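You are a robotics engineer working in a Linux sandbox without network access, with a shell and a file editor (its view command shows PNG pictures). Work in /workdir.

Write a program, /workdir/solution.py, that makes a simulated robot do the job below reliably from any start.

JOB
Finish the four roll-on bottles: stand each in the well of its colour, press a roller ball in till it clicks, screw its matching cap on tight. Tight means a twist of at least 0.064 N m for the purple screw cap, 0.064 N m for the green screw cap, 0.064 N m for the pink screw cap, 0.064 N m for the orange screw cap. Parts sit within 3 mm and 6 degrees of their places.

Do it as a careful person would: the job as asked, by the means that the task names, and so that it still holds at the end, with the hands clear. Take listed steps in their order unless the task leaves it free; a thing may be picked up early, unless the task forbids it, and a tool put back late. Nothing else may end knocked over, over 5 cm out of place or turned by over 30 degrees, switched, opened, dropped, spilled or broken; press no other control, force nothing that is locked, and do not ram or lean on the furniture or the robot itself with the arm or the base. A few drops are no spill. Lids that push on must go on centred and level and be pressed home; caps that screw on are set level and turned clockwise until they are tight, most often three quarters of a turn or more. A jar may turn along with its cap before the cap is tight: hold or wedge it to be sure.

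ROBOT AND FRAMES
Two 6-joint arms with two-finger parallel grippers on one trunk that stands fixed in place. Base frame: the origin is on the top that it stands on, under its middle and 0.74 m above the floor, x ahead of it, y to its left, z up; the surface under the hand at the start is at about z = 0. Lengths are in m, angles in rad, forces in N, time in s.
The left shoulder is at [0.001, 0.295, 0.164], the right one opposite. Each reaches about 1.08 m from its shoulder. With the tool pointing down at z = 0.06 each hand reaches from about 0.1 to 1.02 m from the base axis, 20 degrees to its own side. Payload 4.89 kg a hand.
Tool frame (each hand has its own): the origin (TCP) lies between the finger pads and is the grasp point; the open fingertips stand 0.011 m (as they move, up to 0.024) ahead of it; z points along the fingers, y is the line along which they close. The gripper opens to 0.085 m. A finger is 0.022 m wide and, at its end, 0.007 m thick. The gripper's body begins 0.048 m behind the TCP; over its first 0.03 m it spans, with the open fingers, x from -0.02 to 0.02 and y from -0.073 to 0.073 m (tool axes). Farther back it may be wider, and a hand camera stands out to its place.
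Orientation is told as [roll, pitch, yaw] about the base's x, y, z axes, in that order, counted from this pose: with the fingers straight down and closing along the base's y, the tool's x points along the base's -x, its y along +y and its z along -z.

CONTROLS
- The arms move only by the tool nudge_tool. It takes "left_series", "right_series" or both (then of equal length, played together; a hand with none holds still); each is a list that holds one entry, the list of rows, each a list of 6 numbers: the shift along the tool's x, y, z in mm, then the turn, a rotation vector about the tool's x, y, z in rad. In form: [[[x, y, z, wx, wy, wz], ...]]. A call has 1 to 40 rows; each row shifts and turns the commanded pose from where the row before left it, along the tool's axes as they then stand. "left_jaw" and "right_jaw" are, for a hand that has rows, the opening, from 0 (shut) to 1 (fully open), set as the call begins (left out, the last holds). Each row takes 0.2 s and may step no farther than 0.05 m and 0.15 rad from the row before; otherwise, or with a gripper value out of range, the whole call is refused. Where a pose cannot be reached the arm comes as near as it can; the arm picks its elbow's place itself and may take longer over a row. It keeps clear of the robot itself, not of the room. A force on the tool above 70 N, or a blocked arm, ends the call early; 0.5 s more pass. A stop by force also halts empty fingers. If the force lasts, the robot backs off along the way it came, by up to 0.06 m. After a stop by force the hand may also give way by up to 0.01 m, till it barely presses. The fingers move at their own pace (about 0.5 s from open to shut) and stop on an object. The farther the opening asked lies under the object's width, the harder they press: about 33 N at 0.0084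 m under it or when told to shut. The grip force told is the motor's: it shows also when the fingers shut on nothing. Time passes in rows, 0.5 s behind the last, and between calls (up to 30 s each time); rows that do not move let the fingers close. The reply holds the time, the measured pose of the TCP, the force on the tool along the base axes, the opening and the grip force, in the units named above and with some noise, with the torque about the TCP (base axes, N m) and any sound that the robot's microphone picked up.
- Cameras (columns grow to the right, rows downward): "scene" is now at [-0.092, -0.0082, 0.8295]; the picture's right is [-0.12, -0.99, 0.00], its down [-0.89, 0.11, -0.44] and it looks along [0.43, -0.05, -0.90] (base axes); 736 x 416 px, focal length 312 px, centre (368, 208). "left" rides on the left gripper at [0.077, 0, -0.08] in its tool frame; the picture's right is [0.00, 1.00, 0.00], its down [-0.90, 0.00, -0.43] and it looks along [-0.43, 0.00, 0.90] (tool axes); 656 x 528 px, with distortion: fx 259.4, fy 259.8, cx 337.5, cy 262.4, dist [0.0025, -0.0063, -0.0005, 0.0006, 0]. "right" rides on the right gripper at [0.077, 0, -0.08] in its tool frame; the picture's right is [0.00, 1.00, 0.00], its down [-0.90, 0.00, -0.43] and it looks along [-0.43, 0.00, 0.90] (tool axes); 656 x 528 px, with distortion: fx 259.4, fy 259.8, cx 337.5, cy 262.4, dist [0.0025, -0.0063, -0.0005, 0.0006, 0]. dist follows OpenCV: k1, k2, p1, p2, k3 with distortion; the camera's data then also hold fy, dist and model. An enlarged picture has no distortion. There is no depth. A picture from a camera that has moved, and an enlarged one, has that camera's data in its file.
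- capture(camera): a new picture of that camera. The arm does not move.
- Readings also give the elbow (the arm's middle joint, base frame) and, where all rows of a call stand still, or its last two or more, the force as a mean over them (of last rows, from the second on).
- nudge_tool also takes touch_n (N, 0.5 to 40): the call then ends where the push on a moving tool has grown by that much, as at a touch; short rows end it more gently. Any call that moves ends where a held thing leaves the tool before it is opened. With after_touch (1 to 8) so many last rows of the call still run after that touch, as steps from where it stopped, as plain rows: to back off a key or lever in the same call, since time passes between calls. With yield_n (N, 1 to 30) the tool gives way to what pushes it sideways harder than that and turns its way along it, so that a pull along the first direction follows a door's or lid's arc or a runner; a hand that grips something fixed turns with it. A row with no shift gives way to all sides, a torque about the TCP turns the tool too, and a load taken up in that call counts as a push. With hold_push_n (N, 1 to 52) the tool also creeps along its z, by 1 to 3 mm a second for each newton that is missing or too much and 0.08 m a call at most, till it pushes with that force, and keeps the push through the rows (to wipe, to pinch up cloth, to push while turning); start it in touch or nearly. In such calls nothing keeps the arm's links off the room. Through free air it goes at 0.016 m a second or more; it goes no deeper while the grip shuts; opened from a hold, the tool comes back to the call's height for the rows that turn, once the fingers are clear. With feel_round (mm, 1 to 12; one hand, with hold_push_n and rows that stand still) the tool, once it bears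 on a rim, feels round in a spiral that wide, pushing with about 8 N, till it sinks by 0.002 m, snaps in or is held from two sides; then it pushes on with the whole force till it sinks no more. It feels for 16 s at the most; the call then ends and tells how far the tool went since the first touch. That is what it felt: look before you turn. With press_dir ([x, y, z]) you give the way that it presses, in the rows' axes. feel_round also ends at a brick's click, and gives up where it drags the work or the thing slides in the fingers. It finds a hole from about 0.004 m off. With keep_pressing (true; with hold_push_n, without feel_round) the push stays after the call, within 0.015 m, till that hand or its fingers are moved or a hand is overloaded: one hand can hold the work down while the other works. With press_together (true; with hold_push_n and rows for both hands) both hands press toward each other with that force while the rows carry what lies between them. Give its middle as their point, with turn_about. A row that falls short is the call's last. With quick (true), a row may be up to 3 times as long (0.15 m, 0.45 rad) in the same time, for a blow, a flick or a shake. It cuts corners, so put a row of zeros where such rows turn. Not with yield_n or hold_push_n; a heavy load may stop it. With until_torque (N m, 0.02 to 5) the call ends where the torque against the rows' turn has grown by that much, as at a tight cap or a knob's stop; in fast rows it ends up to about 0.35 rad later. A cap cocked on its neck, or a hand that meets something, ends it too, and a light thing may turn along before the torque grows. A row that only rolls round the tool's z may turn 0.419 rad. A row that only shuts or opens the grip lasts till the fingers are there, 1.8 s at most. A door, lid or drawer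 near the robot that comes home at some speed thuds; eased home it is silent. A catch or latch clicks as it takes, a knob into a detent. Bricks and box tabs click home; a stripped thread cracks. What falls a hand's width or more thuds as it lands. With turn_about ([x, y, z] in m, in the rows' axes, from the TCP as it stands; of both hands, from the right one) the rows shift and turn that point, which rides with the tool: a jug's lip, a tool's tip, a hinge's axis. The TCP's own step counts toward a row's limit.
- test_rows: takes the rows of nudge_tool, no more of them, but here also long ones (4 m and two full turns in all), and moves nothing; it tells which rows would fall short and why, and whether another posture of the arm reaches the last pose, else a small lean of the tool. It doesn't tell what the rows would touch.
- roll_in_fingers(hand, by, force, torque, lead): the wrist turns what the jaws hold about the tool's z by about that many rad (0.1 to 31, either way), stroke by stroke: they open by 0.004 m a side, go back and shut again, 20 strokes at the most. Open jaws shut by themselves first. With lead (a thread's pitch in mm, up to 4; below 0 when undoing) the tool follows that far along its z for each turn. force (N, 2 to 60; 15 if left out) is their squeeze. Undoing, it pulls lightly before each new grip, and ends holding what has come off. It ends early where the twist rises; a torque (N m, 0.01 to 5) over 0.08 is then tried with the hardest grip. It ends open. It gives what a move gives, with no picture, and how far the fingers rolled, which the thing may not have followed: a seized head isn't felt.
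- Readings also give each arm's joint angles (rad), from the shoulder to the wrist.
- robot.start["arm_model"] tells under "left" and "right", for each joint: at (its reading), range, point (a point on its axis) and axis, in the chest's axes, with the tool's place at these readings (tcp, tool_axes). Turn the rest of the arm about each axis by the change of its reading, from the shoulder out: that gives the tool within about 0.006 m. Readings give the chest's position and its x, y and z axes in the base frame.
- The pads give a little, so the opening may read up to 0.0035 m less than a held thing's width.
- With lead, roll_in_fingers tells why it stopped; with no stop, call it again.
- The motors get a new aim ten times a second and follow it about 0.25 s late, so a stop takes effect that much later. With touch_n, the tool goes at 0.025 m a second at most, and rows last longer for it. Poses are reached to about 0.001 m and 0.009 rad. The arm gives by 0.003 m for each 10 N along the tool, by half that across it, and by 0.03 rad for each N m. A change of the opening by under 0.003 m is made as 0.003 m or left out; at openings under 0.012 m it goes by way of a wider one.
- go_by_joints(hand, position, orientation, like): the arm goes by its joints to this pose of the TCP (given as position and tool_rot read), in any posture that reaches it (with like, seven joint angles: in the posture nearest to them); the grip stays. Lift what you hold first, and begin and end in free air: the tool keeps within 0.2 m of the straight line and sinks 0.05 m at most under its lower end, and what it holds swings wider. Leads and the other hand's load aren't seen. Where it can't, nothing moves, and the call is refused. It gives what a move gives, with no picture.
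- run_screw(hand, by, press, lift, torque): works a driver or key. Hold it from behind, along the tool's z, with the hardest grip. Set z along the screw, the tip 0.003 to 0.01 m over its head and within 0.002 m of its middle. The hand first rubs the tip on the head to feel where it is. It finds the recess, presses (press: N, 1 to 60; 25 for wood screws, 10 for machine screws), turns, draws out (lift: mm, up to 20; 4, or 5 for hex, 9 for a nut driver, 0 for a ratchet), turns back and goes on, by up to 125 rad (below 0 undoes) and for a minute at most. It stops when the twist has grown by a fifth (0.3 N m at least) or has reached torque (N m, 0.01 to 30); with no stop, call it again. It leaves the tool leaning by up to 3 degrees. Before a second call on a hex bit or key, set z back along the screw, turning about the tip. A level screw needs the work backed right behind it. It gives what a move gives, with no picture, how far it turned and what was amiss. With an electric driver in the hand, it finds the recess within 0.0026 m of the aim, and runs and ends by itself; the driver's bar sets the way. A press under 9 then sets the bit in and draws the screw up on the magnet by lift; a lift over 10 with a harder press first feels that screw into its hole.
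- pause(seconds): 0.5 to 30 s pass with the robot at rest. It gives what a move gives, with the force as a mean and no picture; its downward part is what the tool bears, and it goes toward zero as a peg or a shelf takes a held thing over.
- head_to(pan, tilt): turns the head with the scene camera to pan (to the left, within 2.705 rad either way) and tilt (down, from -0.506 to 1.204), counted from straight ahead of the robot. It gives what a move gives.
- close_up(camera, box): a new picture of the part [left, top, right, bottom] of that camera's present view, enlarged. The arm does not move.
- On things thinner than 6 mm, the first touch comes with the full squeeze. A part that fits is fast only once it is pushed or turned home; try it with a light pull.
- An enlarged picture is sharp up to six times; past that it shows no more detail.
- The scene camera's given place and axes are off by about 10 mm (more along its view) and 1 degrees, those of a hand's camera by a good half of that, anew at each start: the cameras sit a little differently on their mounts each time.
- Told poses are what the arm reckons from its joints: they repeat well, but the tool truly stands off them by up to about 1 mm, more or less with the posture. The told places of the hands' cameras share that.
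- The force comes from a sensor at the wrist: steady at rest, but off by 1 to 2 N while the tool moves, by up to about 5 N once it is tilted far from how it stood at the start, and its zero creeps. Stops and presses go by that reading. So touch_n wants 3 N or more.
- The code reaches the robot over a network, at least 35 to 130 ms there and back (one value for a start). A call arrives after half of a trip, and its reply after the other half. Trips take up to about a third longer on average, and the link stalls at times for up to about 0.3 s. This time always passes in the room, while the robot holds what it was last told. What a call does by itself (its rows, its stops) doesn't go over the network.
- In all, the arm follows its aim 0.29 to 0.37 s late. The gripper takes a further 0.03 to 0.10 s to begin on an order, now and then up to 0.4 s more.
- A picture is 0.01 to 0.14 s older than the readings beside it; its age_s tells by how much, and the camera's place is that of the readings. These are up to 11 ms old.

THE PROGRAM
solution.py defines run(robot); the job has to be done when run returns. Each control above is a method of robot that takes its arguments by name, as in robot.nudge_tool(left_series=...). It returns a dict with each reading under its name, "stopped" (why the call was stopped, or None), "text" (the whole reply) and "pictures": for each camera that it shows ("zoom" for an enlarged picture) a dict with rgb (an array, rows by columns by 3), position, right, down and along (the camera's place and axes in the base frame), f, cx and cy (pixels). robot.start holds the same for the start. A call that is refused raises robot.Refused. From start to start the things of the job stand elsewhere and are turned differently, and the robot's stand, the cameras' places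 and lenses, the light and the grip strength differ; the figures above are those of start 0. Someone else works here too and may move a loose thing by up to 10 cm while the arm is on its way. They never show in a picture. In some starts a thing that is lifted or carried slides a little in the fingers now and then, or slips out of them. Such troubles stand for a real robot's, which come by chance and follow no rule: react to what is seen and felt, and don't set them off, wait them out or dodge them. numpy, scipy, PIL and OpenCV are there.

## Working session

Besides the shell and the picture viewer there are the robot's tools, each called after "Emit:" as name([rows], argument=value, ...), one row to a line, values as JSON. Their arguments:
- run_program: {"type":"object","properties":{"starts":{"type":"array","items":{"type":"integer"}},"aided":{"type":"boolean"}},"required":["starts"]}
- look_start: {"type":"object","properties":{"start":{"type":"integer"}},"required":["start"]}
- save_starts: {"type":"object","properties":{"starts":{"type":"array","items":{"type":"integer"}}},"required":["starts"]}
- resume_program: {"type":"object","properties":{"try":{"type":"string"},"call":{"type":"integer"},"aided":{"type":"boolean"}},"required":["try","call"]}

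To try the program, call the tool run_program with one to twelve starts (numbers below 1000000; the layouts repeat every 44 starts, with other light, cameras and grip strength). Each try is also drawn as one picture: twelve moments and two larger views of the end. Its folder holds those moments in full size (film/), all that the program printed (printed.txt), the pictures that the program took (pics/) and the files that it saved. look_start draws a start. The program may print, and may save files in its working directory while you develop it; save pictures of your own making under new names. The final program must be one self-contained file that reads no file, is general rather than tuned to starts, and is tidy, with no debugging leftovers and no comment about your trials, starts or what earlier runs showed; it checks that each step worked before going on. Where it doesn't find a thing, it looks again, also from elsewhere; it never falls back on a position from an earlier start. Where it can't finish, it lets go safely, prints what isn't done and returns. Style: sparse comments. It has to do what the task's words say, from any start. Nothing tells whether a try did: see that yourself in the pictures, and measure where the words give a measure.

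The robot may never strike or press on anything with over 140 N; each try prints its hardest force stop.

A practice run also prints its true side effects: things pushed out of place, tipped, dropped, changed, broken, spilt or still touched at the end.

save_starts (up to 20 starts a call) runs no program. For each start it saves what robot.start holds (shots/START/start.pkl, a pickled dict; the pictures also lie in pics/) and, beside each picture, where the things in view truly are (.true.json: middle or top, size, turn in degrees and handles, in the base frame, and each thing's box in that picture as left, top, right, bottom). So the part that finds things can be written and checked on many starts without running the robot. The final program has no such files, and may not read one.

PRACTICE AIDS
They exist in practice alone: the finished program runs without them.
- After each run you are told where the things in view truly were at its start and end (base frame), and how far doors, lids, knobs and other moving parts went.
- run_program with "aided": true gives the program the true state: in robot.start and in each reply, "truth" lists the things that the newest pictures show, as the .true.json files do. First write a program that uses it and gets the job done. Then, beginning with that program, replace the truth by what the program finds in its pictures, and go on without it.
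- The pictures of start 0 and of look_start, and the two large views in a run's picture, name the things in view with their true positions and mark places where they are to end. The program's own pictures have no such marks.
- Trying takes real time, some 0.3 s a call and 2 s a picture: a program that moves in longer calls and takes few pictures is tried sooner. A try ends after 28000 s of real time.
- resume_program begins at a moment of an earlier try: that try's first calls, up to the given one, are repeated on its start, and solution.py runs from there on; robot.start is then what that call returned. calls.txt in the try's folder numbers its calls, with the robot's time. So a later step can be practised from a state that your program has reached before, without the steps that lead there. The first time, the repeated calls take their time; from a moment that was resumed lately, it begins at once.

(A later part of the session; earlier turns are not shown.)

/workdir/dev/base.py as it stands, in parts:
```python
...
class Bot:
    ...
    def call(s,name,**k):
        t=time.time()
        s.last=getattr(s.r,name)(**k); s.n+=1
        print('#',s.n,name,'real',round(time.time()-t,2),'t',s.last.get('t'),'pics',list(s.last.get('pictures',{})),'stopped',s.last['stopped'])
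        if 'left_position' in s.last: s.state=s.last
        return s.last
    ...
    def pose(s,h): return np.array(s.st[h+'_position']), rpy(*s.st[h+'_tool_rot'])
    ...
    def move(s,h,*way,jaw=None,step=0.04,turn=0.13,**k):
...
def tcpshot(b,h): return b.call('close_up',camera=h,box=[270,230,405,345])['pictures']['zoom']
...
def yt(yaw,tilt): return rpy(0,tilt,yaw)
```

View /workdir/dev/m.png

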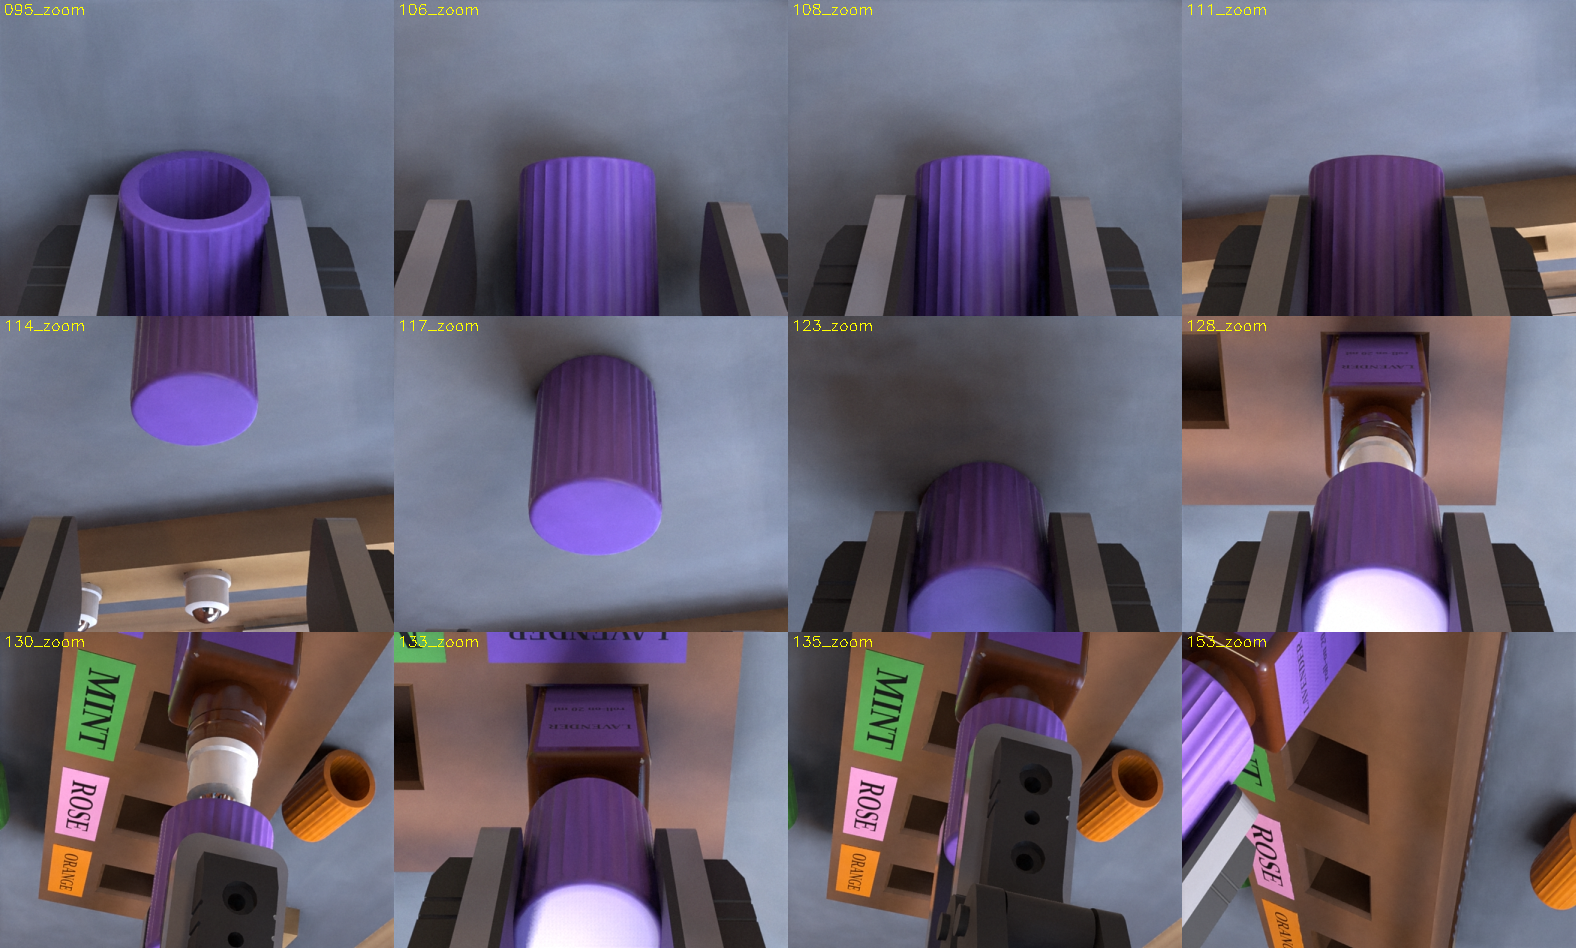

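Emit:
resume_program(try="runs/012_start0", call=112, aided=true)

```text
start 0: the program ran to its end; ended at 184 s after 28 calls; force stops 1, the hardest at 81 N; side effects: none; picture: runs/013_start0/film.png
truly, at the start (base frame, m): lavender oil bottle middle [0.419, 0.008, 0.048], turned 155.0 degrees; mint oil bottle middle [0.16, 0.242, 0.048], turned -170.0 degrees; rose oil bottle middle [0.189, 0.057, 0.048], turned -145.0 degrees; orange oil bottle middle [0.183, 0.112, 0.048], turned 33.0 degrees; roller ball middle [0.424, -0.173, 0.031], turned -75.0 degrees; purple screw cap middle [0.322, -0.36, 0.024], turned -87.0 degrees; roller ball middle [0.436, -0.216, 0.031], turned -75.0 degrees; green screw cap middle [0.248, -0.125, 0.024], turned 116.0 degrees; roller ball middle [0.447, -0.26, 0.031], turned -75.0 degrees; pink screw cap middle [0.413, -0.298, 0.024], turned -82.0 degrees; roller ball middle [0.459, -0.303, 0.031], turned -75.0 degrees; orange screw cap middle [0.366, -0.037, 0.024], turned 137.0 degrees; roll-on bottle leaflet middle [0.576, 0.033, 0.133], turned -72.0 degrees; capping block middle [0.294, -0.034, 0.03], turned -75.0 degrees; grey work board middle [0.313, -0.029, 0.014], turned -75.0 degrees
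truly, at the end (base frame, m): lavender oil bottle middle [0.251, 0.034, 0.06], turned -159.0 degrees; mint oil bottle middle [0.16, 0.242, 0.048], turned -170.0 degrees; rose oil bottle middle [0.184, 0.055, 0.048], turned -158.0 degrees; orange oil bottle middle [0.183, 0.112, 0.048], turned 33.0 degrees; purple screw cap middle [0.251, 0.034, 0.103], turned 38.0 degrees; roller ball middle [0.436, -0.216, 0.031], turned -75.0 degrees; green screw cap middle [0.245, -0.126, 0.024], turned -161.0 degrees; roller ball middle [0.447, -0.26, 0.031], turned -75.0 degrees; pink screw cap middle [0.412, -0.301, 0.024], turned -127.0 degrees; roller ball middle [0.459, -0.303, 0.031], turned -75.0 degrees; orange screw cap middle [0.363, -0.037, 0.024], turned -176.0 degrees; capping block middle [0.28, -0.044, 0.03], turned -69.0 degrees; grey work board middle [0.313, -0.029, 0.014], turned -75.0 degrees; roll-on bottle leaflet middle [0.576, 0.033, 0.133], turned -72.0 degrees
ead pan, tilt: [-0.12, 1.117]
stops so far: 1, the hardest at 81 N
fingers rolled: 0.0
strokes: 0
stopped: the jaws are shut, and hold nothing
# 21 capture real 1.13 t None pics ['left'] stopped None
# 22 close_up real 1.32 t None pics ['zoom'] stopped None
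# 23 roll_in_fingers real 3.87 t 181.5 pics [] stopped the jaws are shut, and hold nothing
t: 181.5
left_position: [0.2779, 0.0971, 0.2172]
left_tool_rot: [-0.189, -0.9, -0.983]
left_force: [-0.8, 1.3, 1.4]
left_mean force: [-0.68, 1.31, 1.33]
left_ft_torque: [0.16, 0.0, 0.1]
left_width: 0.0784
left_gripper_force: 0.1
left_joint angles: [0.056, -0.744, 0.0, 2.728, 2.457, 0.756, -0.81]
left_elbow: [-0.2278, 0.4289, 0.4769]
right_position: [0.2232, 0.0203, 0.1125]
right_tool_rot: [0.251, 0.066, -1.769]
right_force: [0.3, 0.2, -0.2]
right_mean force: [0.05, 0.08, -0.21]
right_ft_torque: [-0.02, 0.07, -0.03]
right_width: 0.0
right_gripper_force: 24.0
right_joint angles: [1.04, 0.077, 0.0, 2.206, 2.426, 1.787, 2.803]
right_elbow: [0.07, -0.389, 0.588]
chest position: [0.0001, 0.0001, 0.1641]
chest axes: [[1.0, 0.0, 0.0], [0.0, 1.0, 0.0], [0.0, 0.0, 1.0]]
head pan, tilt: [-0.12, 1.117]
stops so far: 1, the hardest at 81 N
fingers rolled: 0.0
strokes: 0
stopped: the jaws are shut, and hold nothing
# 24 capture real 1.42 t None pics ['left'] stopped None
# 25 close_up real 1.15 t None pics ['zoom'] stopped None
# 26 roll_in_fingers real 4.56 t 183.9 pics [] stopped the jaws are shut, and hold nothing
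t: 183.9
left_position: [0.2779, 0.0971, 0.2172]
left_tool_rot: [-0.189, -0.9, -0.983]
left_force: [-0.6, 1.2, 1.5]
left_mean force: [-0.69, 1.34, 1.35]
left_ft_torque: [0.16, 0.02, 0.07]
left_width: 0.0784
left_gripper_force: 0.0
left_joint angles: [0.056, -0.744, 0.0, 2.728, 2.457, 0.756, -0.81]
left_elbow: [-0.2278, 0.4289, 0.4769]
right_position: [0.2232, 0.0203, 0.1125]
right_tool_rot: [0.251, 0.066, -1.769]
right_force: [0.0, 0.1, -0.2]
right_mean force: [0.03, 0.09, -0.2]
right_ft_torque: [-0.01, 0.02, -0.02]
right_width: 0.0
right_gripper_force: 24.3
right_joint angles: [1.04, 0.077, 0.0, 2.206, 2.426, 1.787, 2.803]
right_elbow: [0.07, -0.389, 0.588]
chest position: [0.0001, 0.0001, 0.1641]
chest axes: [[1.0, 0.0, 0.0], [0.0, 1.0, 0.0], [0.0, 0.0, 1.0]]
head pan, tilt: [-0.12, 1.117]
stops so far: 1, the hardest at 81 N
fingers rolled: 0.0
strokes: 0
stopped: the jaws are shut, and hold nothing
# 27 capture real 1.23 t None pics ['left'] stopped None
# 28 close_up real 1.1 t None pics ['zoom'] stopped None
```

```bash
cd /workdir; grep -v '^\(left\|chest\|head\)' runs/013_start0/printed.txt | cut -c1-260 | head -60
```

```text
# 1 pause real 4.14 t 140.0 pics [] stopped None
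# 2 nudge_tool real 4.0 t 141.0 pics [] stopped None
   err mm [  0.6 -96.2   0. ] rot [-0.0016 -0.0012 -0.    ] F [-1.3, 0.6, 1.1] T [0.17, -0.08, 0.15] w 0.0852 0.2
# 3 capture real 1.14 t None pics ['left'] stopped None
# 4 close_up real 1.05 t None pics ['zoom'] stopped None
# 5 nudge_tool real 6.66 t 142.5 pics [] stopped None
   SAY ['t: 142.5']
[0.2725, 0.0478, 0.1253] [0.002, 0.006, 0.056] [-1.4, -0.8, -0.9] [0.0, -0.18, 0.0] 0.024
# 6 nudge_tool real 6.25 t 143.8 pics [] stopped None
   SAY ['t: 143.8']
[0.2724, 0.0477, 0.1252] [0.0, 0.005, -0.148] [-0.8, -0.5, -1.0] [-0.02, -0.11, 0.0] 0.024
# 7 nudge_tool real 6.25 t 145.2 pics [] stopped None
   SAY ['t: 145.2']
[0.2718, 0.0464, 0.1251] [0.018, 0.002, -0.326] [-4.7, -7.2, 0.9] [0.71, -0.49, 0.57] 0.024
# 8 nudge_tool real 7.09 t 146.5 pics [] stopped None
   SAY ['t: 146.5']
[0.2699, 0.0432, 0.1256] [0.059, 0.0, -0.488] [-12.3, -23.3, 1.4] [2.17, -1.27, 1.84] 0.024
# 9 nudge_tool real 5.45 t 147.8 pics [] stopped None
   SAY ['t: 147.8']
[0.2656, 0.0389, 0.1259] [0.103, 0.012, -0.642] [-10.0, -22.0, 5.9] [4.02, -2.52, 3.24] 0.024
# 10 nudge_tool real 7.4 t 149.2 pics [] stopped None
   SAY ['t: 149.2']
[0.256, 0.0308, 0.124] [0.093, 0.047, -0.806] [-16.8, -25.1, 15.4] [5.46, -2.97, 4.16] 0.0244
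# 11 nudge_tool real 7.82 t 150.5 pics [] stopped None
   SAY ['t: 150.5']
[0.2526, 0.0278, 0.1219] [0.086, 0.023, -1.03] [-31.0, -32.0, 11.5] [4.46, -4.16, 3.61] 0.0236
# 12 nudge_tool real 7.02 t 151.8 pics [] stopped None
   SAY ['t: 151.8']
[0.248, 0.024, 0.1229] [0.098, 0.021, -1.206] [-32.7, -25.4, 10.5] [4.99, -5.76, 4.35] 0.024
# 13 nudge_tool real 5.71 t 152.8 pics [] stopped stopped in row 2 (left hand): the force on the tool passed its limit at 81 N (the readings are from after the stop) (hand on the other arm); the commanded pose is now the measured one
   SAY ['t: 152.8', 'stops so far: 1, the hardest at 81 N', 'stopped in row 2 (left hand): the force on the tool passed its limit at 81 N (the readings are from after the stop) (hand on the other arm); the commanded pose is now the measured one']
[0.2455, 0.024, 0.1218] [0.115, 0.022, -1.243] [-2.6, 2.7, -2.8] [0.6, -0.67, 0.44] 0.0236
# 14 nudge_tool real 7.12 t 154.1 pics [] stopped None
   SAY ['t: 154.1', 'stops so far: 1, the hardest at 81 N']
[0.2419, 0.0231, 0.122] [0.133, 0.039, -1.407] [-14.4, -0.1, -1.6] [0.21, -1.62, 1.47] 0.0236
# 15 capture real 1.55 t None pics ['left'] stopped None
# 16 close_up real 1.23 t None pics ['zoom'] stopped None
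# 17 roll_in_fingers real 80.62 t 176.7 pics [] stopped the grip shut on nothing
t: 176.7
right_position: [0.2232, 0.0203, 0.1125]
right_tool_rot: [0.251, 0.066, -1.769]
right_force: [0.1, 0.2, -0.3]
right_mean force: [0.08, 0.02, -0.13]
right_ft_torque: [-0.02, 0.04, -0.03]
right_width: 0.0
right_gripper_force: 24.4
right_joint angles: [1.04, 0.077, 0.0, 2.206, 2.426, 1.787, 2.803]
right_elbow: [0.07, -0.389, 0.588]
stops so far: 1, the hardest at 81 N
fingers rolled: 0.0
strokes: 0
stopped: the grip shut on nothing
# 18 capture real 1.38 t None pics ['left'] stopped None
# 19 close_up real 1.07 t None pics ['zoom'] stopped None
# 20 roll_in_fingers real 4.95 t 179.1 pics [] stopped the jaws are shut, and hold nothing
t: 179.1
right_position: [0.2232, 0.0203, 0.1125]
right_tool_rot: [0.251, 0.066, -1.769]
right_force: [0.0, -0.3, -0.2]
right_mean force: [0.07, 0.05, -0.21]
```

```bash
cd /workdir; cat > dev/e8.py <<'EOF'
def brief(o,h='right'):
    print('   ',o['t'],o[h+'_position'],o[h+'_tool_rot'],o.get(h+'_mean force',o[h+'_force']),o[h+'_ft_torque'],o[h+'_width'],o[h+'_gripper_force'],[l for l in o['text'].split('\n') if not l.startswith(('left','right','chest','head','t:'))])
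def run(robot):
    b=Bot(robot); b.state=b.call('pause',seconds=0.5)
    p,R=b.pose('left'); b.move('left',([0.36,0.17,0.26],R),([0.45,0.3,0.3],yt(0,0)))
    assert np.linalg.norm(b.pose('left')[0]-[0.45,0.3,0.3])<0.01
    tcpshot(b,'right')
    for i in range(6):
        o=b.call('nudge_tool',right_series=[[[0,0,0.05,0,0,0.3]]+[[0]*6]*2]); brief(o)
    tcpshot(b,'right')
    for i in range(3):
        o=b.call('roll_in_fingers',hand='right',by=1.0,force=15,torque=0.075,lead=2.0); brief(o)
        tcpshot(b,'right')
    o=b.call('roll_in_fingers',hand='right',by=10.0,force=15,torque=0.1,lead=2.0); brief(o)
    tcpshot(b,'right')
EOF
cat dev/base.py dev/e8.py > solution.py
```

```text
(no output)
```

Emit:
resume_program(try="runs/012_start0", call=112, aided=true)

```text
start 0: the program ran to its end; ended at 236 s after 18 calls; force stops 0; side effects: none; picture: runs/014_start0/film.png
truly, at the start (base frame, m): lavender oil bottle middle [0.419, 0.008, 0.048], turned 155.0 degrees; mint oil bottle middle [0.16, 0.242, 0.048], turned -170.0 degrees; rose oil bottle middle [0.189, 0.057, 0.048], turned -145.0 degrees; orange oil bottle middle [0.183, 0.112, 0.048], turned 33.0 degrees; roller ball middle [0.424, -0.173, 0.031], turned -75.0 degrees; purple screw cap middle [0.322, -0.36, 0.024], turned -87.0 degrees; roller ball middle [0.436, -0.216, 0.031], turned -75.0 degrees; green screw cap middle [0.248, -0.125, 0.024], turned 116.0 degrees; roller ball middle [0.447, -0.26, 0.031], turned -75.0 degrees; pink screw cap middle [0.413, -0.298, 0.024], turned -82.0 degrees; roller ball middle [0.459, -0.303, 0.031], turned -75.0 degrees; orange screw cap middle [0.366, -0.037, 0.024], turned 137.0 degrees; roll-on bottle leaflet middle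 [0.576, 0.033, 0.133], turned -72.0 degrees; capping block middle [0.294, -0.034, 0.03], turned -75.0 degrees; grey work board middle [0.313, -0.029, 0.014], turned -75.0 degrees
truly, at the end (base frame, m): lavender oil bottle middle [0.272, 0.047, 0.06], turned -164.0 degrees; mint oil bottle middle [0.161, 0.242, 0.048], turned -170.0 degrees; rose oil bottle middle [0.189, 0.057, 0.048], turned -145.0 degrees; orange oil bottle middle [0.183, 0.112, 0.048], turned 33.0 degrees; purple screw cap middle [0.272, 0.047, 0.098], turned -168.0 degrees; roller ball middle [0.436, -0.216, 0.031], turned -75.0 degrees; green screw cap middle [0.245, -0.126, 0.024], turned -161.0 degrees; pink screw cap middle [0.412, -0.301, 0.024], turned -127.0 degrees; orange screw cap middle [0.364, -0.037, 0.024], turned -176.0 degrees; capping block middle [0.294, -0.034, 0.03], turned -75.0 degrees; grey work board middle [0.313, -0.029, 0.014], turned -75.0 degrees; roll-on bottle leaflet middle [0.576, 0.033, 0.133], turned -72.0 degrees
 t 140.0 pics [] stopped None
# 2 nudge_tool real 18.85 t 143.7 pics [] stopped None
   err mm [ 0.1  0.1 -0.2] rot [-0.003 -0.     0.003] F [-1.0, -0.3, -0.1] T [0.04, -0.16, 0.0] w 0.0852 0.0
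# 3 close_up real 1.18 t None pics ['zoom'] stopped None
# 4 nudge_tool real 5.94 t 145.2 pics [] stopped None
    145.2 [0.2725, 0.0479, 0.1253] [-0.003, 0.007, -0.042] [-0.62, -0.16, -0.85] [0.0, -0.08, 0.02] 0.024 32.7 []
# 5 nudge_tool real 5.99 t 146.5 pics [] stopped None
    146.5 [0.2725, 0.0479, 0.1252] [-0.004, 0.007, -0.342] [-1.23, -0.53, -1.14] [0.04, -0.29, -0.01] 0.024 32.5 []
# 6 nudge_tool real 7.0 t 147.8 pics [] stopped None
    147.8 [0.2726, 0.0479, 0.1251] [-0.003, 0.005, -0.64] [-0.49, -0.07, -1.25] [-0.05, -0.15, 0.0] 0.024 32.4 []
# 7 nudge_tool real 5.78 t 149.2 pics [] stopped None
    149.2 [0.2728, 0.0482, 0.125] [-0.005, 0.003, -0.942] [-0.17, -0.14, -1.44] [0.03, -0.07, 0.02] 0.024 33.2 []
# 8 nudge_tool real 5.82 t 150.5 pics [] stopped None
    150.5 [0.2729, 0.0481, 0.1246] [-0.005, 0.002, -1.241] [-1.25, -0.22, -1.26] [-0.06, -0.27, -0.01] 0.024 33.0 []
# 9 nudge_tool real 5.72 t 151.9 pics [] stopped None
    151.9 [0.273, 0.048, 0.1245] [-0.004, 0.002, -1.545] [0.16, -0.36, -1.25] [-0.03, 0.0, 0.0] 0.024 32.5 []
# 10 close_up real 1.17 t None pics ['zoom'] stopped None
# 11 roll_in_fingers real 42.28 t 164.7 pics [] stopped None
    164.7 [0.2731, 0.0479, 0.1239] [0.0, -0.004, -1.583] [-1.04, -0.08, -0.79] [-0.04, -0.13, 0.0] 0.036 0.1 ['fingers rolled: 0.995', 'strokes: 1']
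# 12 close_up real 0.85 t None pics ['zoom'] stopped None
# 13 roll_in_fingers real 27.71 t 177.3 pics [] stopped None
    177.3 [0.273, 0.0477, 0.1235] [0.0, -0.007, -1.62] [-1.4, 0.19, -0.43] [-0.02, -0.19, 0.0] 0.0356 0.1 ['fingers rolled: 0.995', 'strokes: 1']
# 14 close_up real 0.97 t None pics ['zoom'] stopped None
# 15 roll_in_fingers real 32.9 t 190.1 pics [] stopped None
    190.1 [0.273, 0.0476, 0.123] [0.002, -0.011, -1.656] [-1.08, -0.77, -0.74] [0.08, -0.12, -0.02] 0.0356 0.1 ['fingers rolled: 0.995', 'strokes: 1']
# 16 close_up real 1.27 t None pics ['zoom'] stopped None
# 17 roll_in_fingers real 121.78 t 235.8 pics [] stopped the twist at the wrist rose to the torque asked for
    235.8 [0.2727, 0.048, 0.1186] [-0.005, 0.003, 0.889] [-0.85, 0.2, -1.51] [-0.07, -0.13, -0.02] 0.0356 0.0 ['fingers rolled: 7.819', 'strokes: 5', 'stopped: the twist at the wrist rose to the torque asked for']
# 18 close_up real 1.19 t None pics ['zoom'] stopped None
```

```bash
cd /workdir; cat runs/014_start0/printed.txt | cut -c1-400; ls runs/014_start0 runs/014_start0/pics
```

```text
# 1 pause real 5.23 t 140.0 pics [] stopped None
# 2 nudge_tool real 18.85 t 143.7 pics [] stopped None
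   err mm [ 0.1  0.1 -0.2] rot [-0.003 -0.     0.003] F [-1.0, -0.3, -0.1] T [0.04, -0.16, 0.0] w 0.0852 0.0
# 3 close_up real 1.18 t None pics ['zoom'] stopped None
# 4 nudge_tool real 5.94 t 145.2 pics [] stopped None
    145.2 [0.2725, 0.0479, 0.1253] [-0.003, 0.007, -0.042] [-0.62, -0.16, -0.85] [0.0, -0.08, 0.02] 0.024 32.7 []
# 5 nudge_tool real 5.99 t 146.5 pics [] stopped None
    146.5 [0.2725, 0.0479, 0.1252] [-0.004, 0.007, -0.342] [-1.23, -0.53, -1.14] [0.04, -0.29, -0.01] 0.024 32.5 []
# 6 nudge_tool real 7.0 t 147.8 pics [] stopped None
    147.8 [0.2726, 0.0479, 0.1251] [-0.003, 0.005, -0.64] [-0.49, -0.07, -1.25] [-0.05, -0.15, 0.0] 0.024 32.4 []
# 7 nudge_tool real 5.78 t 149.2 pics [] stopped None
    149.2 [0.2728, 0.0482, 0.125] [-0.005, 0.003, -0.942] [-0.17, -0.14, -1.44] [0.03, -0.07, 0.02] 0.024 33.2 []
# 8 nudge_tool real 5.82 t 150.5 pics [] stopped None
    150.5 [0.2729, 0.0481, 0.1246] [-0.005, 0.002, -1.241] [-1.25, -0.22, -1.26] [-0.06, -0.27, -0.01] 0.024 33.0 []
# 9 nudge_tool real 5.72 t 151.9 pics [] stopped None
    151.9 [0.273, 0.048, 0.1245] [-0.004, 0.002, -1.545] [0.16, -0.36, -1.25] [-0.03, 0.0, 0.0] 0.024 32.5 []
# 10 close_up real 1.17 t None pics ['zoom'] stopped None
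# 11 roll_in_fingers real 42.28 t 164.7 pics [] stopped None
    164.7 [0.2731, 0.0479, 0.1239] [0.0, -0.004, -1.583] [-1.04, -0.08, -0.79] [-0.04, -0.13, 0.0] 0.036 0.1 ['fingers rolled: 0.995', 'strokes: 1']
# 12 close_up real 0.85 t None pics ['zoom'] stopped None
# 13 roll_in_fingers real 27.71 t 177.3 pics [] stopped None
    177.3 [0.273, 0.0477, 0.1235] [0.0, -0.007, -1.62] [-1.4, 0.19, -0.43] [-0.02, -0.19, 0.0] 0.0356 0.1 ['fingers rolled: 0.995', 'strokes: 1']
# 14 close_up real 0.97 t None pics ['zoom'] stopped None
# 15 roll_in_fingers real 32.9 t 190.1 pics [] stopped None
    190.1 [0.273, 0.0476, 0.123] [0.002, -0.011, -1.656] [-1.08, -0.77, -0.74] [0.08, -0.12, -0.02] 0.0356 0.1 ['fingers rolled: 0.995', 'strokes: 1']
# 16 close_up real 1.27 t None pics ['zoom'] stopped None
# 17 roll_in_fingers real 121.78 t 235.8 pics [] stopped the twist at the wrist rose to the torque asked for
    235.8 [0.2727, 0.048, 0.1186] [-0.005, 0.003, 0.889] [-0.85, 0.2, -1.51] [-0.07, -0.13, -0.02] 0.0356 0.0 ['fingers rolled: 7.819', 'strokes: 5', 'stopped: the twist at the wrist rose to the torque asked for']
# 18 close_up real 1.19 t None pics ['zoom'] stopped None
runs/014_start0:
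calls.txt
film
film.png
pics
printed.txt
solution.py

runs/014_start0/pics:
137_zoom.json
137_zoom.png
140_zoom.json
140_zoom.png
148_zoom.json
148_zoom.png
151_zoom.json
151_zoom.png
154_zoom.json
154_zoom.png
157_zoom.json
157_zoom.png
160_zoom.json
160_zoom.png
```

```bash
cd /workdir; tail -20 runs/014_start0/calls.txt; cat > dev/e9.py <<'EOF'
def brief(o,h='right'):
    print('   ',o['t'],o[h+'_position'],o[h+'_tool_rot'],o.get(h+'_mean force',o[h+'_force']),o[h+'_ft_torque'],o[h+'_width'],o[h+'_gripper_force'],[l for l in o['text'].split('\n') if not l.startswith(('left','right','chest','head','t:'))],[ (t['centre'],t['yaw'],{k:v for k,v in t.items() if k not in('name','centre','yaw','size','box','tilt','foot_top_z')}) for t in o.get('truth',[]) if 'purple' in t['name'] or 'lav' in t['name']])
def run(robot):
    b=Bot(robot); b.state=b.call('pause',seconds=0.5); print(b.state['text'])
    for i in range(4): brief(b.call('pause',seconds=0.5))
    brief(b.call('nudge_tool',right_series=[[[0]*6]*3],right_jaw=0))
    for i in range(26):
        o=b.call('nudge_tool',right_series=[[[0,0,0.0,0,0,0.03 if i<10 else 0.1]]]); brief(o)
        if i%5==0: brief(tcp(b))
    brief(tcp(b))
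def tcp(b):
    o=b.call('close_up',camera='right',box=[270,230,405,345]); d=dict(b.st); d['truth']=o['truth']; return d
EOF
cat dev/base.py dev/e9.py > solution.py
```

```text
111 138.8 s capture
112 138.9 s close_up
113 140.0 s pause
114 143.7 s nudge_tool
115 143.8 s close_up
116 145.2 s nudge_tool
117 146.5 s nudge_tool
118 147.8 s nudge_tool
119 149.2 s nudge_tool
120 150.5 s nudge_tool
121 151.9 s nudge_tool
122 152.0 s close_up
123 164.7 s roll_in_fingers
124 164.8 s close_up
125 177.3 s roll_in_fingers
126 177.3 s close_up
127 190.1 s roll_in_fingers
128 190.4 s close_up
129 235.8 s roll_in_fingers
130 235.9 s close_up
```

Emit:
resume_program(try="runs/014_start0", call=130, aided=true)

```text
start 0: the program ran to its end; ended at 268 s after 39 calls; force stops 0; side effects: ro lavender cap is still touched; picture: runs/015_start0/film.png
truly, at the start (base frame, m): lavender oil bottle middle [0.419, 0.008, 0.048], turned 155.0 degrees; mint oil bottle middle [0.16, 0.242, 0.048], turned -170.0 degrees; rose oil bottle middle [0.189, 0.057, 0.048], turned -145.0 degrees; orange oil bottle middle [0.183, 0.112, 0.048], turned 33.0 degrees; roller ball middle [0.424, -0.173, 0.031], turned -75.0 degrees; purple screw cap middle [0.322, -0.36, 0.024], turned -87.0 degrees; roller ball middle [0.436, -0.216, 0.031], turned -75.0 degrees; green screw cap middle [0.248, -0.125, 0.024], turned 116.0 degrees; roller ball middle [0.447, -0.26, 0.031], turned -75.0 degrees; pink screw cap middle [0.413, -0.298, 0.024], turned -82.0 degrees; roller ball middle [0.459, -0.303, 0.031], turned -75.0 degrees; orange screw cap middle [0.366, -0.037, 0.024], turned 137.0 degrees; roll-on bottle leaflet middle [0.576, 0.033, 0.133], turned -72.0 degrees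; capping block middle [0.294, -0.034, 0.03], turned -75.0 degrees; grey work board middle [0.313, -0.029, 0.014], turned -75.0 degrees
truly, at the end (base frame, m): lavender oil bottle middle [0.273, 0.047, 0.06], turned -168.0 degrees; mint oil bottle middle [0.161, 0.242, 0.048], turned -170.0 degrees; rose oil bottle middle [0.189, 0.057, 0.048], turned -145.0 degrees; orange oil bottle middle [0.183, 0.112, 0.048], turned 33.0 degrees; purple screw cap middle [0.273, 0.047, 0.098], turned -172.0 degrees; roller ball middle [0.436, -0.216, 0.031], turned -75.0 degrees; green screw cap middle [0.245, -0.126, 0.024], turned -161.0 degrees; pink screw cap middle [0.412, -0.301, 0.024], turned -127.0 degrees; orange screw cap middle [0.363, -0.037, 0.024], turned -176.0 degrees; capping block middle [0.294, -0.034, 0.03], turned -75.0 degrees; grey work board middle [0.313, -0.029, 0.014], turned -75.0 degrees; roll-on bottle leaflet middle [0.576, 0.033, 0.133], turned -72.0 degrees
 [([0.273, 0.047, 0.06], -168.0, {}), ([0.273, 0.047, 0.098], -172.0, {})]
# 30 nudge_tool real 4.98 t 262.1 pics [] stopped None
    262.1 [0.2726, 0.0476, 0.1187] [-0.002, -0.002, -0.402] [-1.2, -0.1, -0.7] [-0.03, -0.15, 0.32] 0.024 32.9 [] [([0.273, 0.047, 0.06], -168.0, {}), ([0.273, 0.047, 0.098], -172.0, {})]
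# 31 nudge_tool real 3.56 t 263.0 pics [] stopped None
    263.0 [0.2726, 0.0475, 0.1186] [-0.002, -0.002, -0.503] [-1.2, 0.0, -0.4] [-0.01, -0.14, 0.23] 0.0236 32.4 [] [([0.273, 0.047, 0.06], -168.0, {}), ([0.273, 0.047, 0.098], -172.0, {})]
# 32 close_up real 1.01 t None pics ['zoom'] stopped None
    263.0 [0.2726, 0.0475, 0.1186] [-0.002, -0.002, -0.503] [-1.2, 0.0, -0.4] [-0.01, -0.14, 0.23] 0.0236 32.4 [] [([0.273, 0.047, 0.06], -168.0, {}), ([0.273, 0.047, 0.098], -172.0, {})]
# 33 nudge_tool real 3.93 t 264.0 pics [] stopped None
    264.0 [0.2725, 0.0476, 0.1186] [-0.002, -0.002, -0.602] [-0.8, -0.3, -0.9] [0.02, -0.11, 0.34] 0.0236 32.8 [] [([0.273, 0.047, 0.06], -168.0, {}), ([0.273, 0.047, 0.098], -172.0, {})]
# 34 nudge_tool real 4.94 t 265.2 pics [] stopped None
    265.2 [0.2724, 0.0478, 0.1186] [-0.003, -0.003, -0.696] [-0.5, 0.1, 0.2] [0.09, -0.17, 0.52] 0.0236 32.7 [] [([0.273, 0.047, 0.06], -169.0, {}), ([0.273, 0.048, 0.098], -172.0, {})]
# 35 nudge_tool real 3.37 t 266.2 pics [] stopped None
    266.2 [0.2722, 0.0479, 0.1186] [-0.002, -0.002, -0.799] [-0.5, -0.6, -1.9] [0.14, -0.12, 0.38] 0.0236 32.5 [] [([0.273, 0.047, 0.06], -168.0, {}), ([0.273, 0.047, 0.098], -172.0, {})]
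# 36 nudge_tool real 3.01 t 267.1 pics [] stopped None
    267.1 [0.2721, 0.048, 0.1186] [-0.002, -0.002, -0.897] [-1.3, 0.4, -0.5] [-0.01, -0.2, 0.31] 0.024 32.7 [] [([0.273, 0.047, 0.06], -168.0, {}), ([0.273, 0.047, 0.098], -172.0, {})]
# 37 nudge_tool real 3.03 t 268.0 pics [] stopped None
    268.0 [0.2724, 0.0479, 0.1186] [-0.002, -0.002, -1.0] [-0.8, -0.9, -1.1] [0.08, -0.11, 0.27] 0.024 33.0 [] [([0.273, 0.047, 0.06], -168.0, {}), ([0.273, 0.047, 0.098], -172.0, {})]
# 38 close_up real 0.92 t None pics ['zoom'] stopped None
    268.0 [0.2724, 0.0479, 0.1186] [-0.002, -0.002, -1.0] [-0.8, -0.9, -1.1] [0.08, -0.11, 0.27] 0.024 33.0 [] [([0.273, 0.047, 0.06], -168.0, {}), ([0.273, 0.047, 0.098], -172.0, {})]
# 39 close_up real 1.16 t None pics ['zoom'] stopped None
    268.0 [0.2724, 0.0479, 0.1186] [-0.002, -0.002, -1.0] [-0.8, -0.9, -1.1] [0.08, -0.11, 0.27] 0.024 33.0 [] [([0.273, 0.047, 0.06], -168.0, {}), ([0.273, 0.047, 0.098], -172.0, {})]
```

```bash
cd /workdir; grep -v '^#' runs/015_start0/printed.txt | cut -c1-300
```

```text
t: 237.0
left_position: [0.45, 0.3, 0.3]
left_tool_rot: [-0.004, 0.0, 0.002]
left_force: [-1.2, -0.1, -0.1]
left_mean force: [-1.16, -0.24, 0.01]
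left_ft_torque: [0.02, -0.19, 0.0]
left_width: 0.0852
left_gripper_force: 0.0
left_joint angles: [-0.038, -0.25, 0.0, 1.908, 1.656, 1.567, -0.037]
left_elbow: [-0.0451, 0.409, 0.576]
right_position: [0.2726, 0.0479, 0.1187]
right_tool_rot: [-0.006, 0.004, 0.888]
right_force: [-1.1, 0.4, -1.4]
right_mean force: [-0.83, 0.22, -1.56]
right_ft_torque: [-0.07, -0.15, -0.01]
right_width: 0.0356
right_gripper_force: 0.1
right_joint angles: [0.883, 0.175, 0.0, 1.997, 2.168, 1.576, -0.007]
right_elbow: [0.102, -0.358, 0.583]
chest position: [0.0001, 0.0001, 0.1641]
chest axes: [[1.0, 0.0, 0.0], [0.0, 1.0, 0.0], [0.0, 0.0, 1.0]]
head pan, tilt: [-0.12, 1.117]
    238.1 [0.2726, 0.0479, 0.1187] [-0.006, 0.004, 0.888] [-0.85, 0.22, -1.55] [-0.05, -0.09, -0.01] 0.0356 0.2 [] [([0.272, 0.047, 0.06], -164.0, {}), ([0.272, 0.047, 0.098], -168.0, {})]
    239.2 [0.2726, 0.0479, 0.1187] [-0.006, 0.004, 0.888] [-0.86, 0.23, -1.54] [-0.04, -0.11, -0.01] 0.0356 0.0 [] [([0.272, 0.047, 0.06], -164.0, {}), ([0.272, 0.047, 0.098], -168.0, {})]
    240.2 [0.2726, 0.0478, 0.1187] [-0.006, 0.004, 0.888] [-0.88, 0.16, -1.54] [-0.05, -0.1, -0.01] 0.0356 0.0 [] [([0.272, 0.047, 0.06], -164.0, {}), ([0.272, 0.047, 0.098], -168.0, {})]
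    241.3 [0.2726, 0.0478, 0.1187] [-0.006, 0.004, 0.888] [-0.86, 0.21, -1.55] [0.0, -0.1, -0.02] 0.0356 0.0 [] [([0.272, 0.047, 0.06], -164.0, {}), ([0.272, 0.047, 0.098], -168.0, {})]
    242.8 [0.2726, 0.0479, 0.1188] [-0.006, 0.004, 0.888] [-0.6, 0.04, -1.08] [0.01, -0.11, -0.02] 0.0236 33.0 [] [([0.272, 0.047, 0.06], -165.0, {}), ([0.272, 0.047, 0.098], -168.0, {})]
    243.8 [0.2725, 0.0478, 0.1188] [-0.004, 0.004, 0.862] [-0.8, 0.2, -0.3] [-0.07, -0.08, 0.01] 0.0236 33.4 [] [([0.272, 0.047, 0.06], -166.0, {}), ([0.272, 0.047, 0.098], -169.0, {})]
    243.8 [0.2725, 0.0478, 0.1188] [-0.004, 0.004, 0.862] [-0.8, 0.2, -0.3] [-0.07, -0.08, 0.01] 0.0236 33.4 [] [([0.272, 0.047, 0.06], -166.0, {}), ([0.272, 0.047, 0.098], -169.0, {})]
    244.8 [0.2726, 0.0478, 0.1188] [-0.003, 0.004, 0.829] [-0.4, 0.1, -0.8] [-0.05, -0.15, 0.0] 0.0236 33.4 [] [([0.272, 0.047, 0.06], -168.0, {}), ([0.272, 0.047, 0.098], -171.0, {})]
    245.8 [0.2726, 0.0478, 0.1188] [-0.005, 0.004, 0.813] [-1.1, -0.2, -1.0] [-0.03, -0.23, 0.4] 0.0236 33.2 [] [([0.272, 0.047, 0.06], -168.0, {}), ([0.272, 0.047, 0.098], -172.0, {})]
    246.7 [0.2726, 0.0478, 0.1188] [-0.003, 0.005, 0.78] [-0.3, -0.2, -0.7] [0.01, -0.1, 0.39] 0.0236 33.1 [] [([0.272, 0.047, 0.06], -168.0, {}), ([0.272, 0.047, 0.098], -172.0, {})]
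    247.6 [0.2726, 0.0478, 0.1188] [-0.003, 0.005, 0.752] [-0.8, -0.2, -0.1] [-0.02, -0.16, 0.39] 0.024 32.3 [] [([0.272, 0.047, 0.06], -168.0, {}), ([0.272, 0.047, 0.098], -172.0, {})]
    248.6 [0.2726, 0.0478, 0.1188] [-0.004, 0.005, 0.717] [-0.8, -0.2, -1.2] [0.0, -0.15, 0.35] 0.024 33.0 [] [([0.272, 0.047, 0.06], -168.0, {}), ([0.272, 0.047, 0.098], -172.0, {})]
    248.6 [0.2726, 0.0478, 0.1188] [-0.004, 0.005, 0.717] [-0.8, -0.2, -1.2] [0.0, -0.15, 0.35] 0.024 33.0 [] [([0.272, 0.047, 0.06], -168.0, {}), ([0.272, 0.047, 0.098], -172.0, {})]
    249.6 [0.2727, 0.0478, 0.1188] [-0.004, 0.005, 0.692] [-1.4, -0.1, -1.6] [-0.04, -0.23, 0.33] 0.024 33.1 [] [([0.272, 0.047, 0.06], -168.0, {}), ([0.272, 0.047, 0.098], -172.0, {})]
    250.5 [0.2727, 0.0478, 0.1188] [-0.003, 0.005, 0.658] [-0.7, 0.2, -0.4] [-0.1, -0.13, 0.3] 0.024 33.1 [] [([0.272, 0.047, 0.06], -168.0, {}), ([0.272, 0.047, 0.098], -172.0, {})]
    251.4 [0.2727, 0.0477, 0.1188] [-0.002, 0.005, 0.634] [-0.3, -0.7, -1.2] [0.05, -0.09, 0.29] 0.024 32.5 [] [([0.272, 0.047, 0.06], -168.0, {}), ([0.272, 0.047, 0.098], -172.0, {})]
    252.4 [0.2726, 0.0477, 0.1188] [-0.005, 0.001, 0.595] [-1.0, -0.3, -1.1] [-0.01, -0.16, 0.26] 0.024 32.8 [] [([0.272, 0.047, 0.06], -168.0, {}), ([0.272, 0.047, 0.098], -172.0, {})]
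    253.3 [0.2726, 0.0477, 0.1188] [-0.003, 0.004, 0.492] [-0.4, -0.3, -1.2] [-0.01, -0.08, 0.19] 0.0236 33.1 [] [([0.272, 0.047, 0.06], -168.0, {}), ([0.272, 0.047, 0.098], -171.0, {})]
    253.3 [0.2726, 0.0477, 0.1188] [-0.003, 0.004, 0.492] [-0.4, -0.3, -1.2] [-0.01, -0.08, 0.19] 0.0236 33.1 [] [([0.272, 0.047, 0.06], -168.0, {}), ([0.272, 0.047, 0.098], -171.0, {})]
    254.3 [0.2726, 0.0477, 0.1188] [-0.004, 0.003, 0.403] [-1.2, -0.7, -0.7] [0.05, -0.19, 0.44] 0.0236 33.1 [] [([0.272, 0.047, 0.06], -168.0, {}), ([0.272, 0.047, 0.098], -172.0, {})]
    255.3 [0.2726, 0.0477, 0.1188] [-0.004, 0.003, 0.304] [-0.6, -0.7, -1.2] [0.04, -0.09, 0.4] 0.0236 32.4 [] [([0.273, 0.047, 0.06], -168.0, {}), ([0.272, 0.047, 0.098], -172.0, {})]
    256.2 [0.2726, 0.0476, 0.1187] [-0.003, 0.002, 0.201] [-0.6, -0.6, -0.6] [0.02, -0.13, 0.37] 0.024 32.6 [] [([0.273, 0.047, 0.06], -168.0, {}), ([0.272, 0.047, 0.098], -172.0, {})]
    257.1 [0.2726, 0.0476, 0.1187] [-0.003, 0.003, 0.098] [-1.3, -0.1, -1.9] [-0.03, -0.16, 0.29] 0.024 32.7 [] [([0.273, 0.047, 0.06], -168.0, {}), ([0.272, 0.047, 0.098], -172.0, {})]
    258.1 [0.2725, 0.0476, 0.1187] [-0.003, -0.002, -0.005] [-1.1, -0.3, -1.2] [0.03, -0.15, 0.22] 0.0236 32.7 [] [([0.273, 0.047, 0.06], -168.0, {}), ([0.272, 0.047, 0.098], -172.0, {})]
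    258.1 [0.2725, 0.0476, 0.1187] [-0.003, -0.002, -0.005] [-1.1, -0.3, -1.2] [0.03, -0.15, 0.22] 0.0236 32.7 [] [([0.273, 0.047, 0.06], -168.0, {}), ([0.272, 0.047, 0.098], -172.0, {})]
    259.1 [0.2725, 0.0476, 0.1187] [-0.004, -0.002, -0.094] [-0.3, 0.3, -0.4] [-0.08, -0.04, 0.4] 0.0236 32.5 [] [([0.273, 0.047, 0.06], -168.0, {}), ([0.273, 0.047, 0.098], -172.0, {})]
    260.2 [0.2721, 0.0476, 0.1187] [-0.004, 0.0, -0.194] [-1.3, -0.4, -0.8] [0.0, -0.01, 0.47] 0.0236 32.8 [] [([0.273, 0.047, 0.06], -169.0, {}), ([0.273, 0.047, 0.098], -172.0, {})]
    261.1 [0.2728, 0.0475, 0.1187] [-0.004, -0.002, -0.3] [0.0, -0.3, -1.5] [-0.07, -0.15, 0.36] 0.024 33.3 [] [([0.273, 0.047, 0.06], -168.0, {}), ([0.273, 0.047, 0.098], -172.0, {})]
    262.1 [0.2726, 0.0476, 0.1187] [-0.002, -0.002, -0.402] [-1.2, -0.1, -0.7] [-0.03, -0.15, 0.32] 0.024 32.9 [] [([0.273, 0.047, 0.06], -168.0, {}), ([0.273, 0.047, 0.098], -172.0, {})]
    263.0 [0.2726, 0.0475, 0.1186] [-0.002, -0.002, -0.503] [-1.2, 0.0, -0.4] [-0.01, -0.14, 0.23] 0.0236 32.4 [] [([0.273, 0.047, 0.06], -168.0, {}), ([0.273, 0.047, 0.098], -172.0, {})]
    263.0 [0.2726, 0.0475, 0.1186] [-0.002, -0.002, -0.503] [-1.2, 0.0, -0.4] [-0.01, -0.14, 0.23] 0.0236 32.4 [] [([0.273, 0.047, 0.06], -168.0, {}), ([0.273, 0.047, 0.098], -172.0, {})]
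    264.0 [0.2725, 0.0476, 0.1186] [-0.002, -0.002, -0.602] [-0.8, -0.3, -0.9] [0.02, -0.11, 0.34] 0.0236 32.8 [] [([0.273, 0.047, 0.06], -168.0, {}), ([0.273, 0.047, 0.098], -172.0, {})]
    265.2 [0.2724, 0.0478, 0.1186] [-0.003, -0.003, -0.696] [-0.5, 0.1, 0.2] [0.09, -0.17, 0.52] 0.0236 32.7 [] [([0.273, 0.047, 0.06], -169.0, {}), ([0.273, 0.048, 0.098], -172.0, {})]
    266.2 [0.2722, 0.0479, 0.1186] [-0.002, -0.002, -0.799] [-0.5, -0.6, -1.9] [0.14, -0.12, 0.38] 0.0236 32.5 [] [([0.273, 0.047, 0.06], -168.0, {}), ([0.273, 0.047, 0.098], -172.0, {})]
    267.1 [0.2721, 0.048, 0.1186] [-0.002, -0.002, -0.897] [-1.3, 0.4, -0.5] [-0.01, -0.2, 0.31] 0.024 32.7 [] [([0.273, 0.047, 0.06], -168.0, {}), ([0.273, 0.047, 0.098], -172.0, {})]
    268.0 [0.2724, 0.0479, 0.1186] [-0.002, -0.002, -1.0] [-0.8, -0.9, -1.1] [0.08, -0.11, 0.27] 0.024 33.0 [] [([0.273, 0.047, 0.06], -168.0, {}), ([0.273, 0.047, 0.098], -172.0, {})]
    268.0 [0.2724, 0.0479, 0.1186] [-0.002, -0.002, -1.0] [-0.8, -0.9, -1.1] [0.08, -0.11, 0.27] 0.024 33.0 [] [([0.273, 0.047, 0.06], -168.0, {}), ([0.273, 0.047, 0.098], -172.0, {})]
    268.0 [0.2724, 0.0479, 0.1186] [-0.002, -0.002, -1.0] [-0.8, -0.9, -1.1] [0.08, -0.11, 0.27] 0.024 33.0 [] [([0.273, 0.047, 0.06], -168.0, {}), ([0.273, 0.047, 0.098], -172.0, {})]
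```

```bash
cd /workdir; cat > dev/e9.py <<'EOF'
def brief(o,h='right'):
    print('   ',o['t'],o[h+'_position'],o[h+'_tool_rot'],o.get(h+'_mean force',o[h+'_force']),o[h+'_ft_torque'],o[h+'_width'],o[h+'_gripper_force'],[l[:70] for l in o['text'].split('\n') if not l.startswith(('left','right','chest','head','t:'))],[ (t['centre'][2],t['yaw']) for t in o.get('truth',[]) if 'purple' in t['name'] or 'lav' in t['name']])
def run(robot):
    b=Bot(robot); b.state=b.call('pause',seconds=0.5)
    brief(b.call('nudge_tool',right_series=[[[0]*6]*2],right_jaw=0))
    for i in range(18):
        o=b.call('nudge_tool',right_series=[[[0,0,0.0,0,0,-0.04 if i<8 else -0.12]]]); brief(o)
    for i in range(16):
        o=b.call('nudge_tool',right_series=[[[0,0,0.0,0,0,0.12 if i<8 else 0.06]]]); brief(o)
    o=b.call('nudge_tool',right_series=[[[0,0,-0.05,0,0,-0.3]]*5]); brief(o)
    o=b.call('nudge_tool',right_series=[[[0,0,0.05,0,0,0.25]]*12],until_torque=0.12); brief(o)
    brief(b.call('pause',seconds=0.5))
    for i in range(10):
        o=b.call('nudge_tool',right_series=[[[0,0,0.0,0,0,-0.04]]]); brief(o)
EOF
cat dev/base.py dev/e9.py > solution.py
```

```text
(no output)
```

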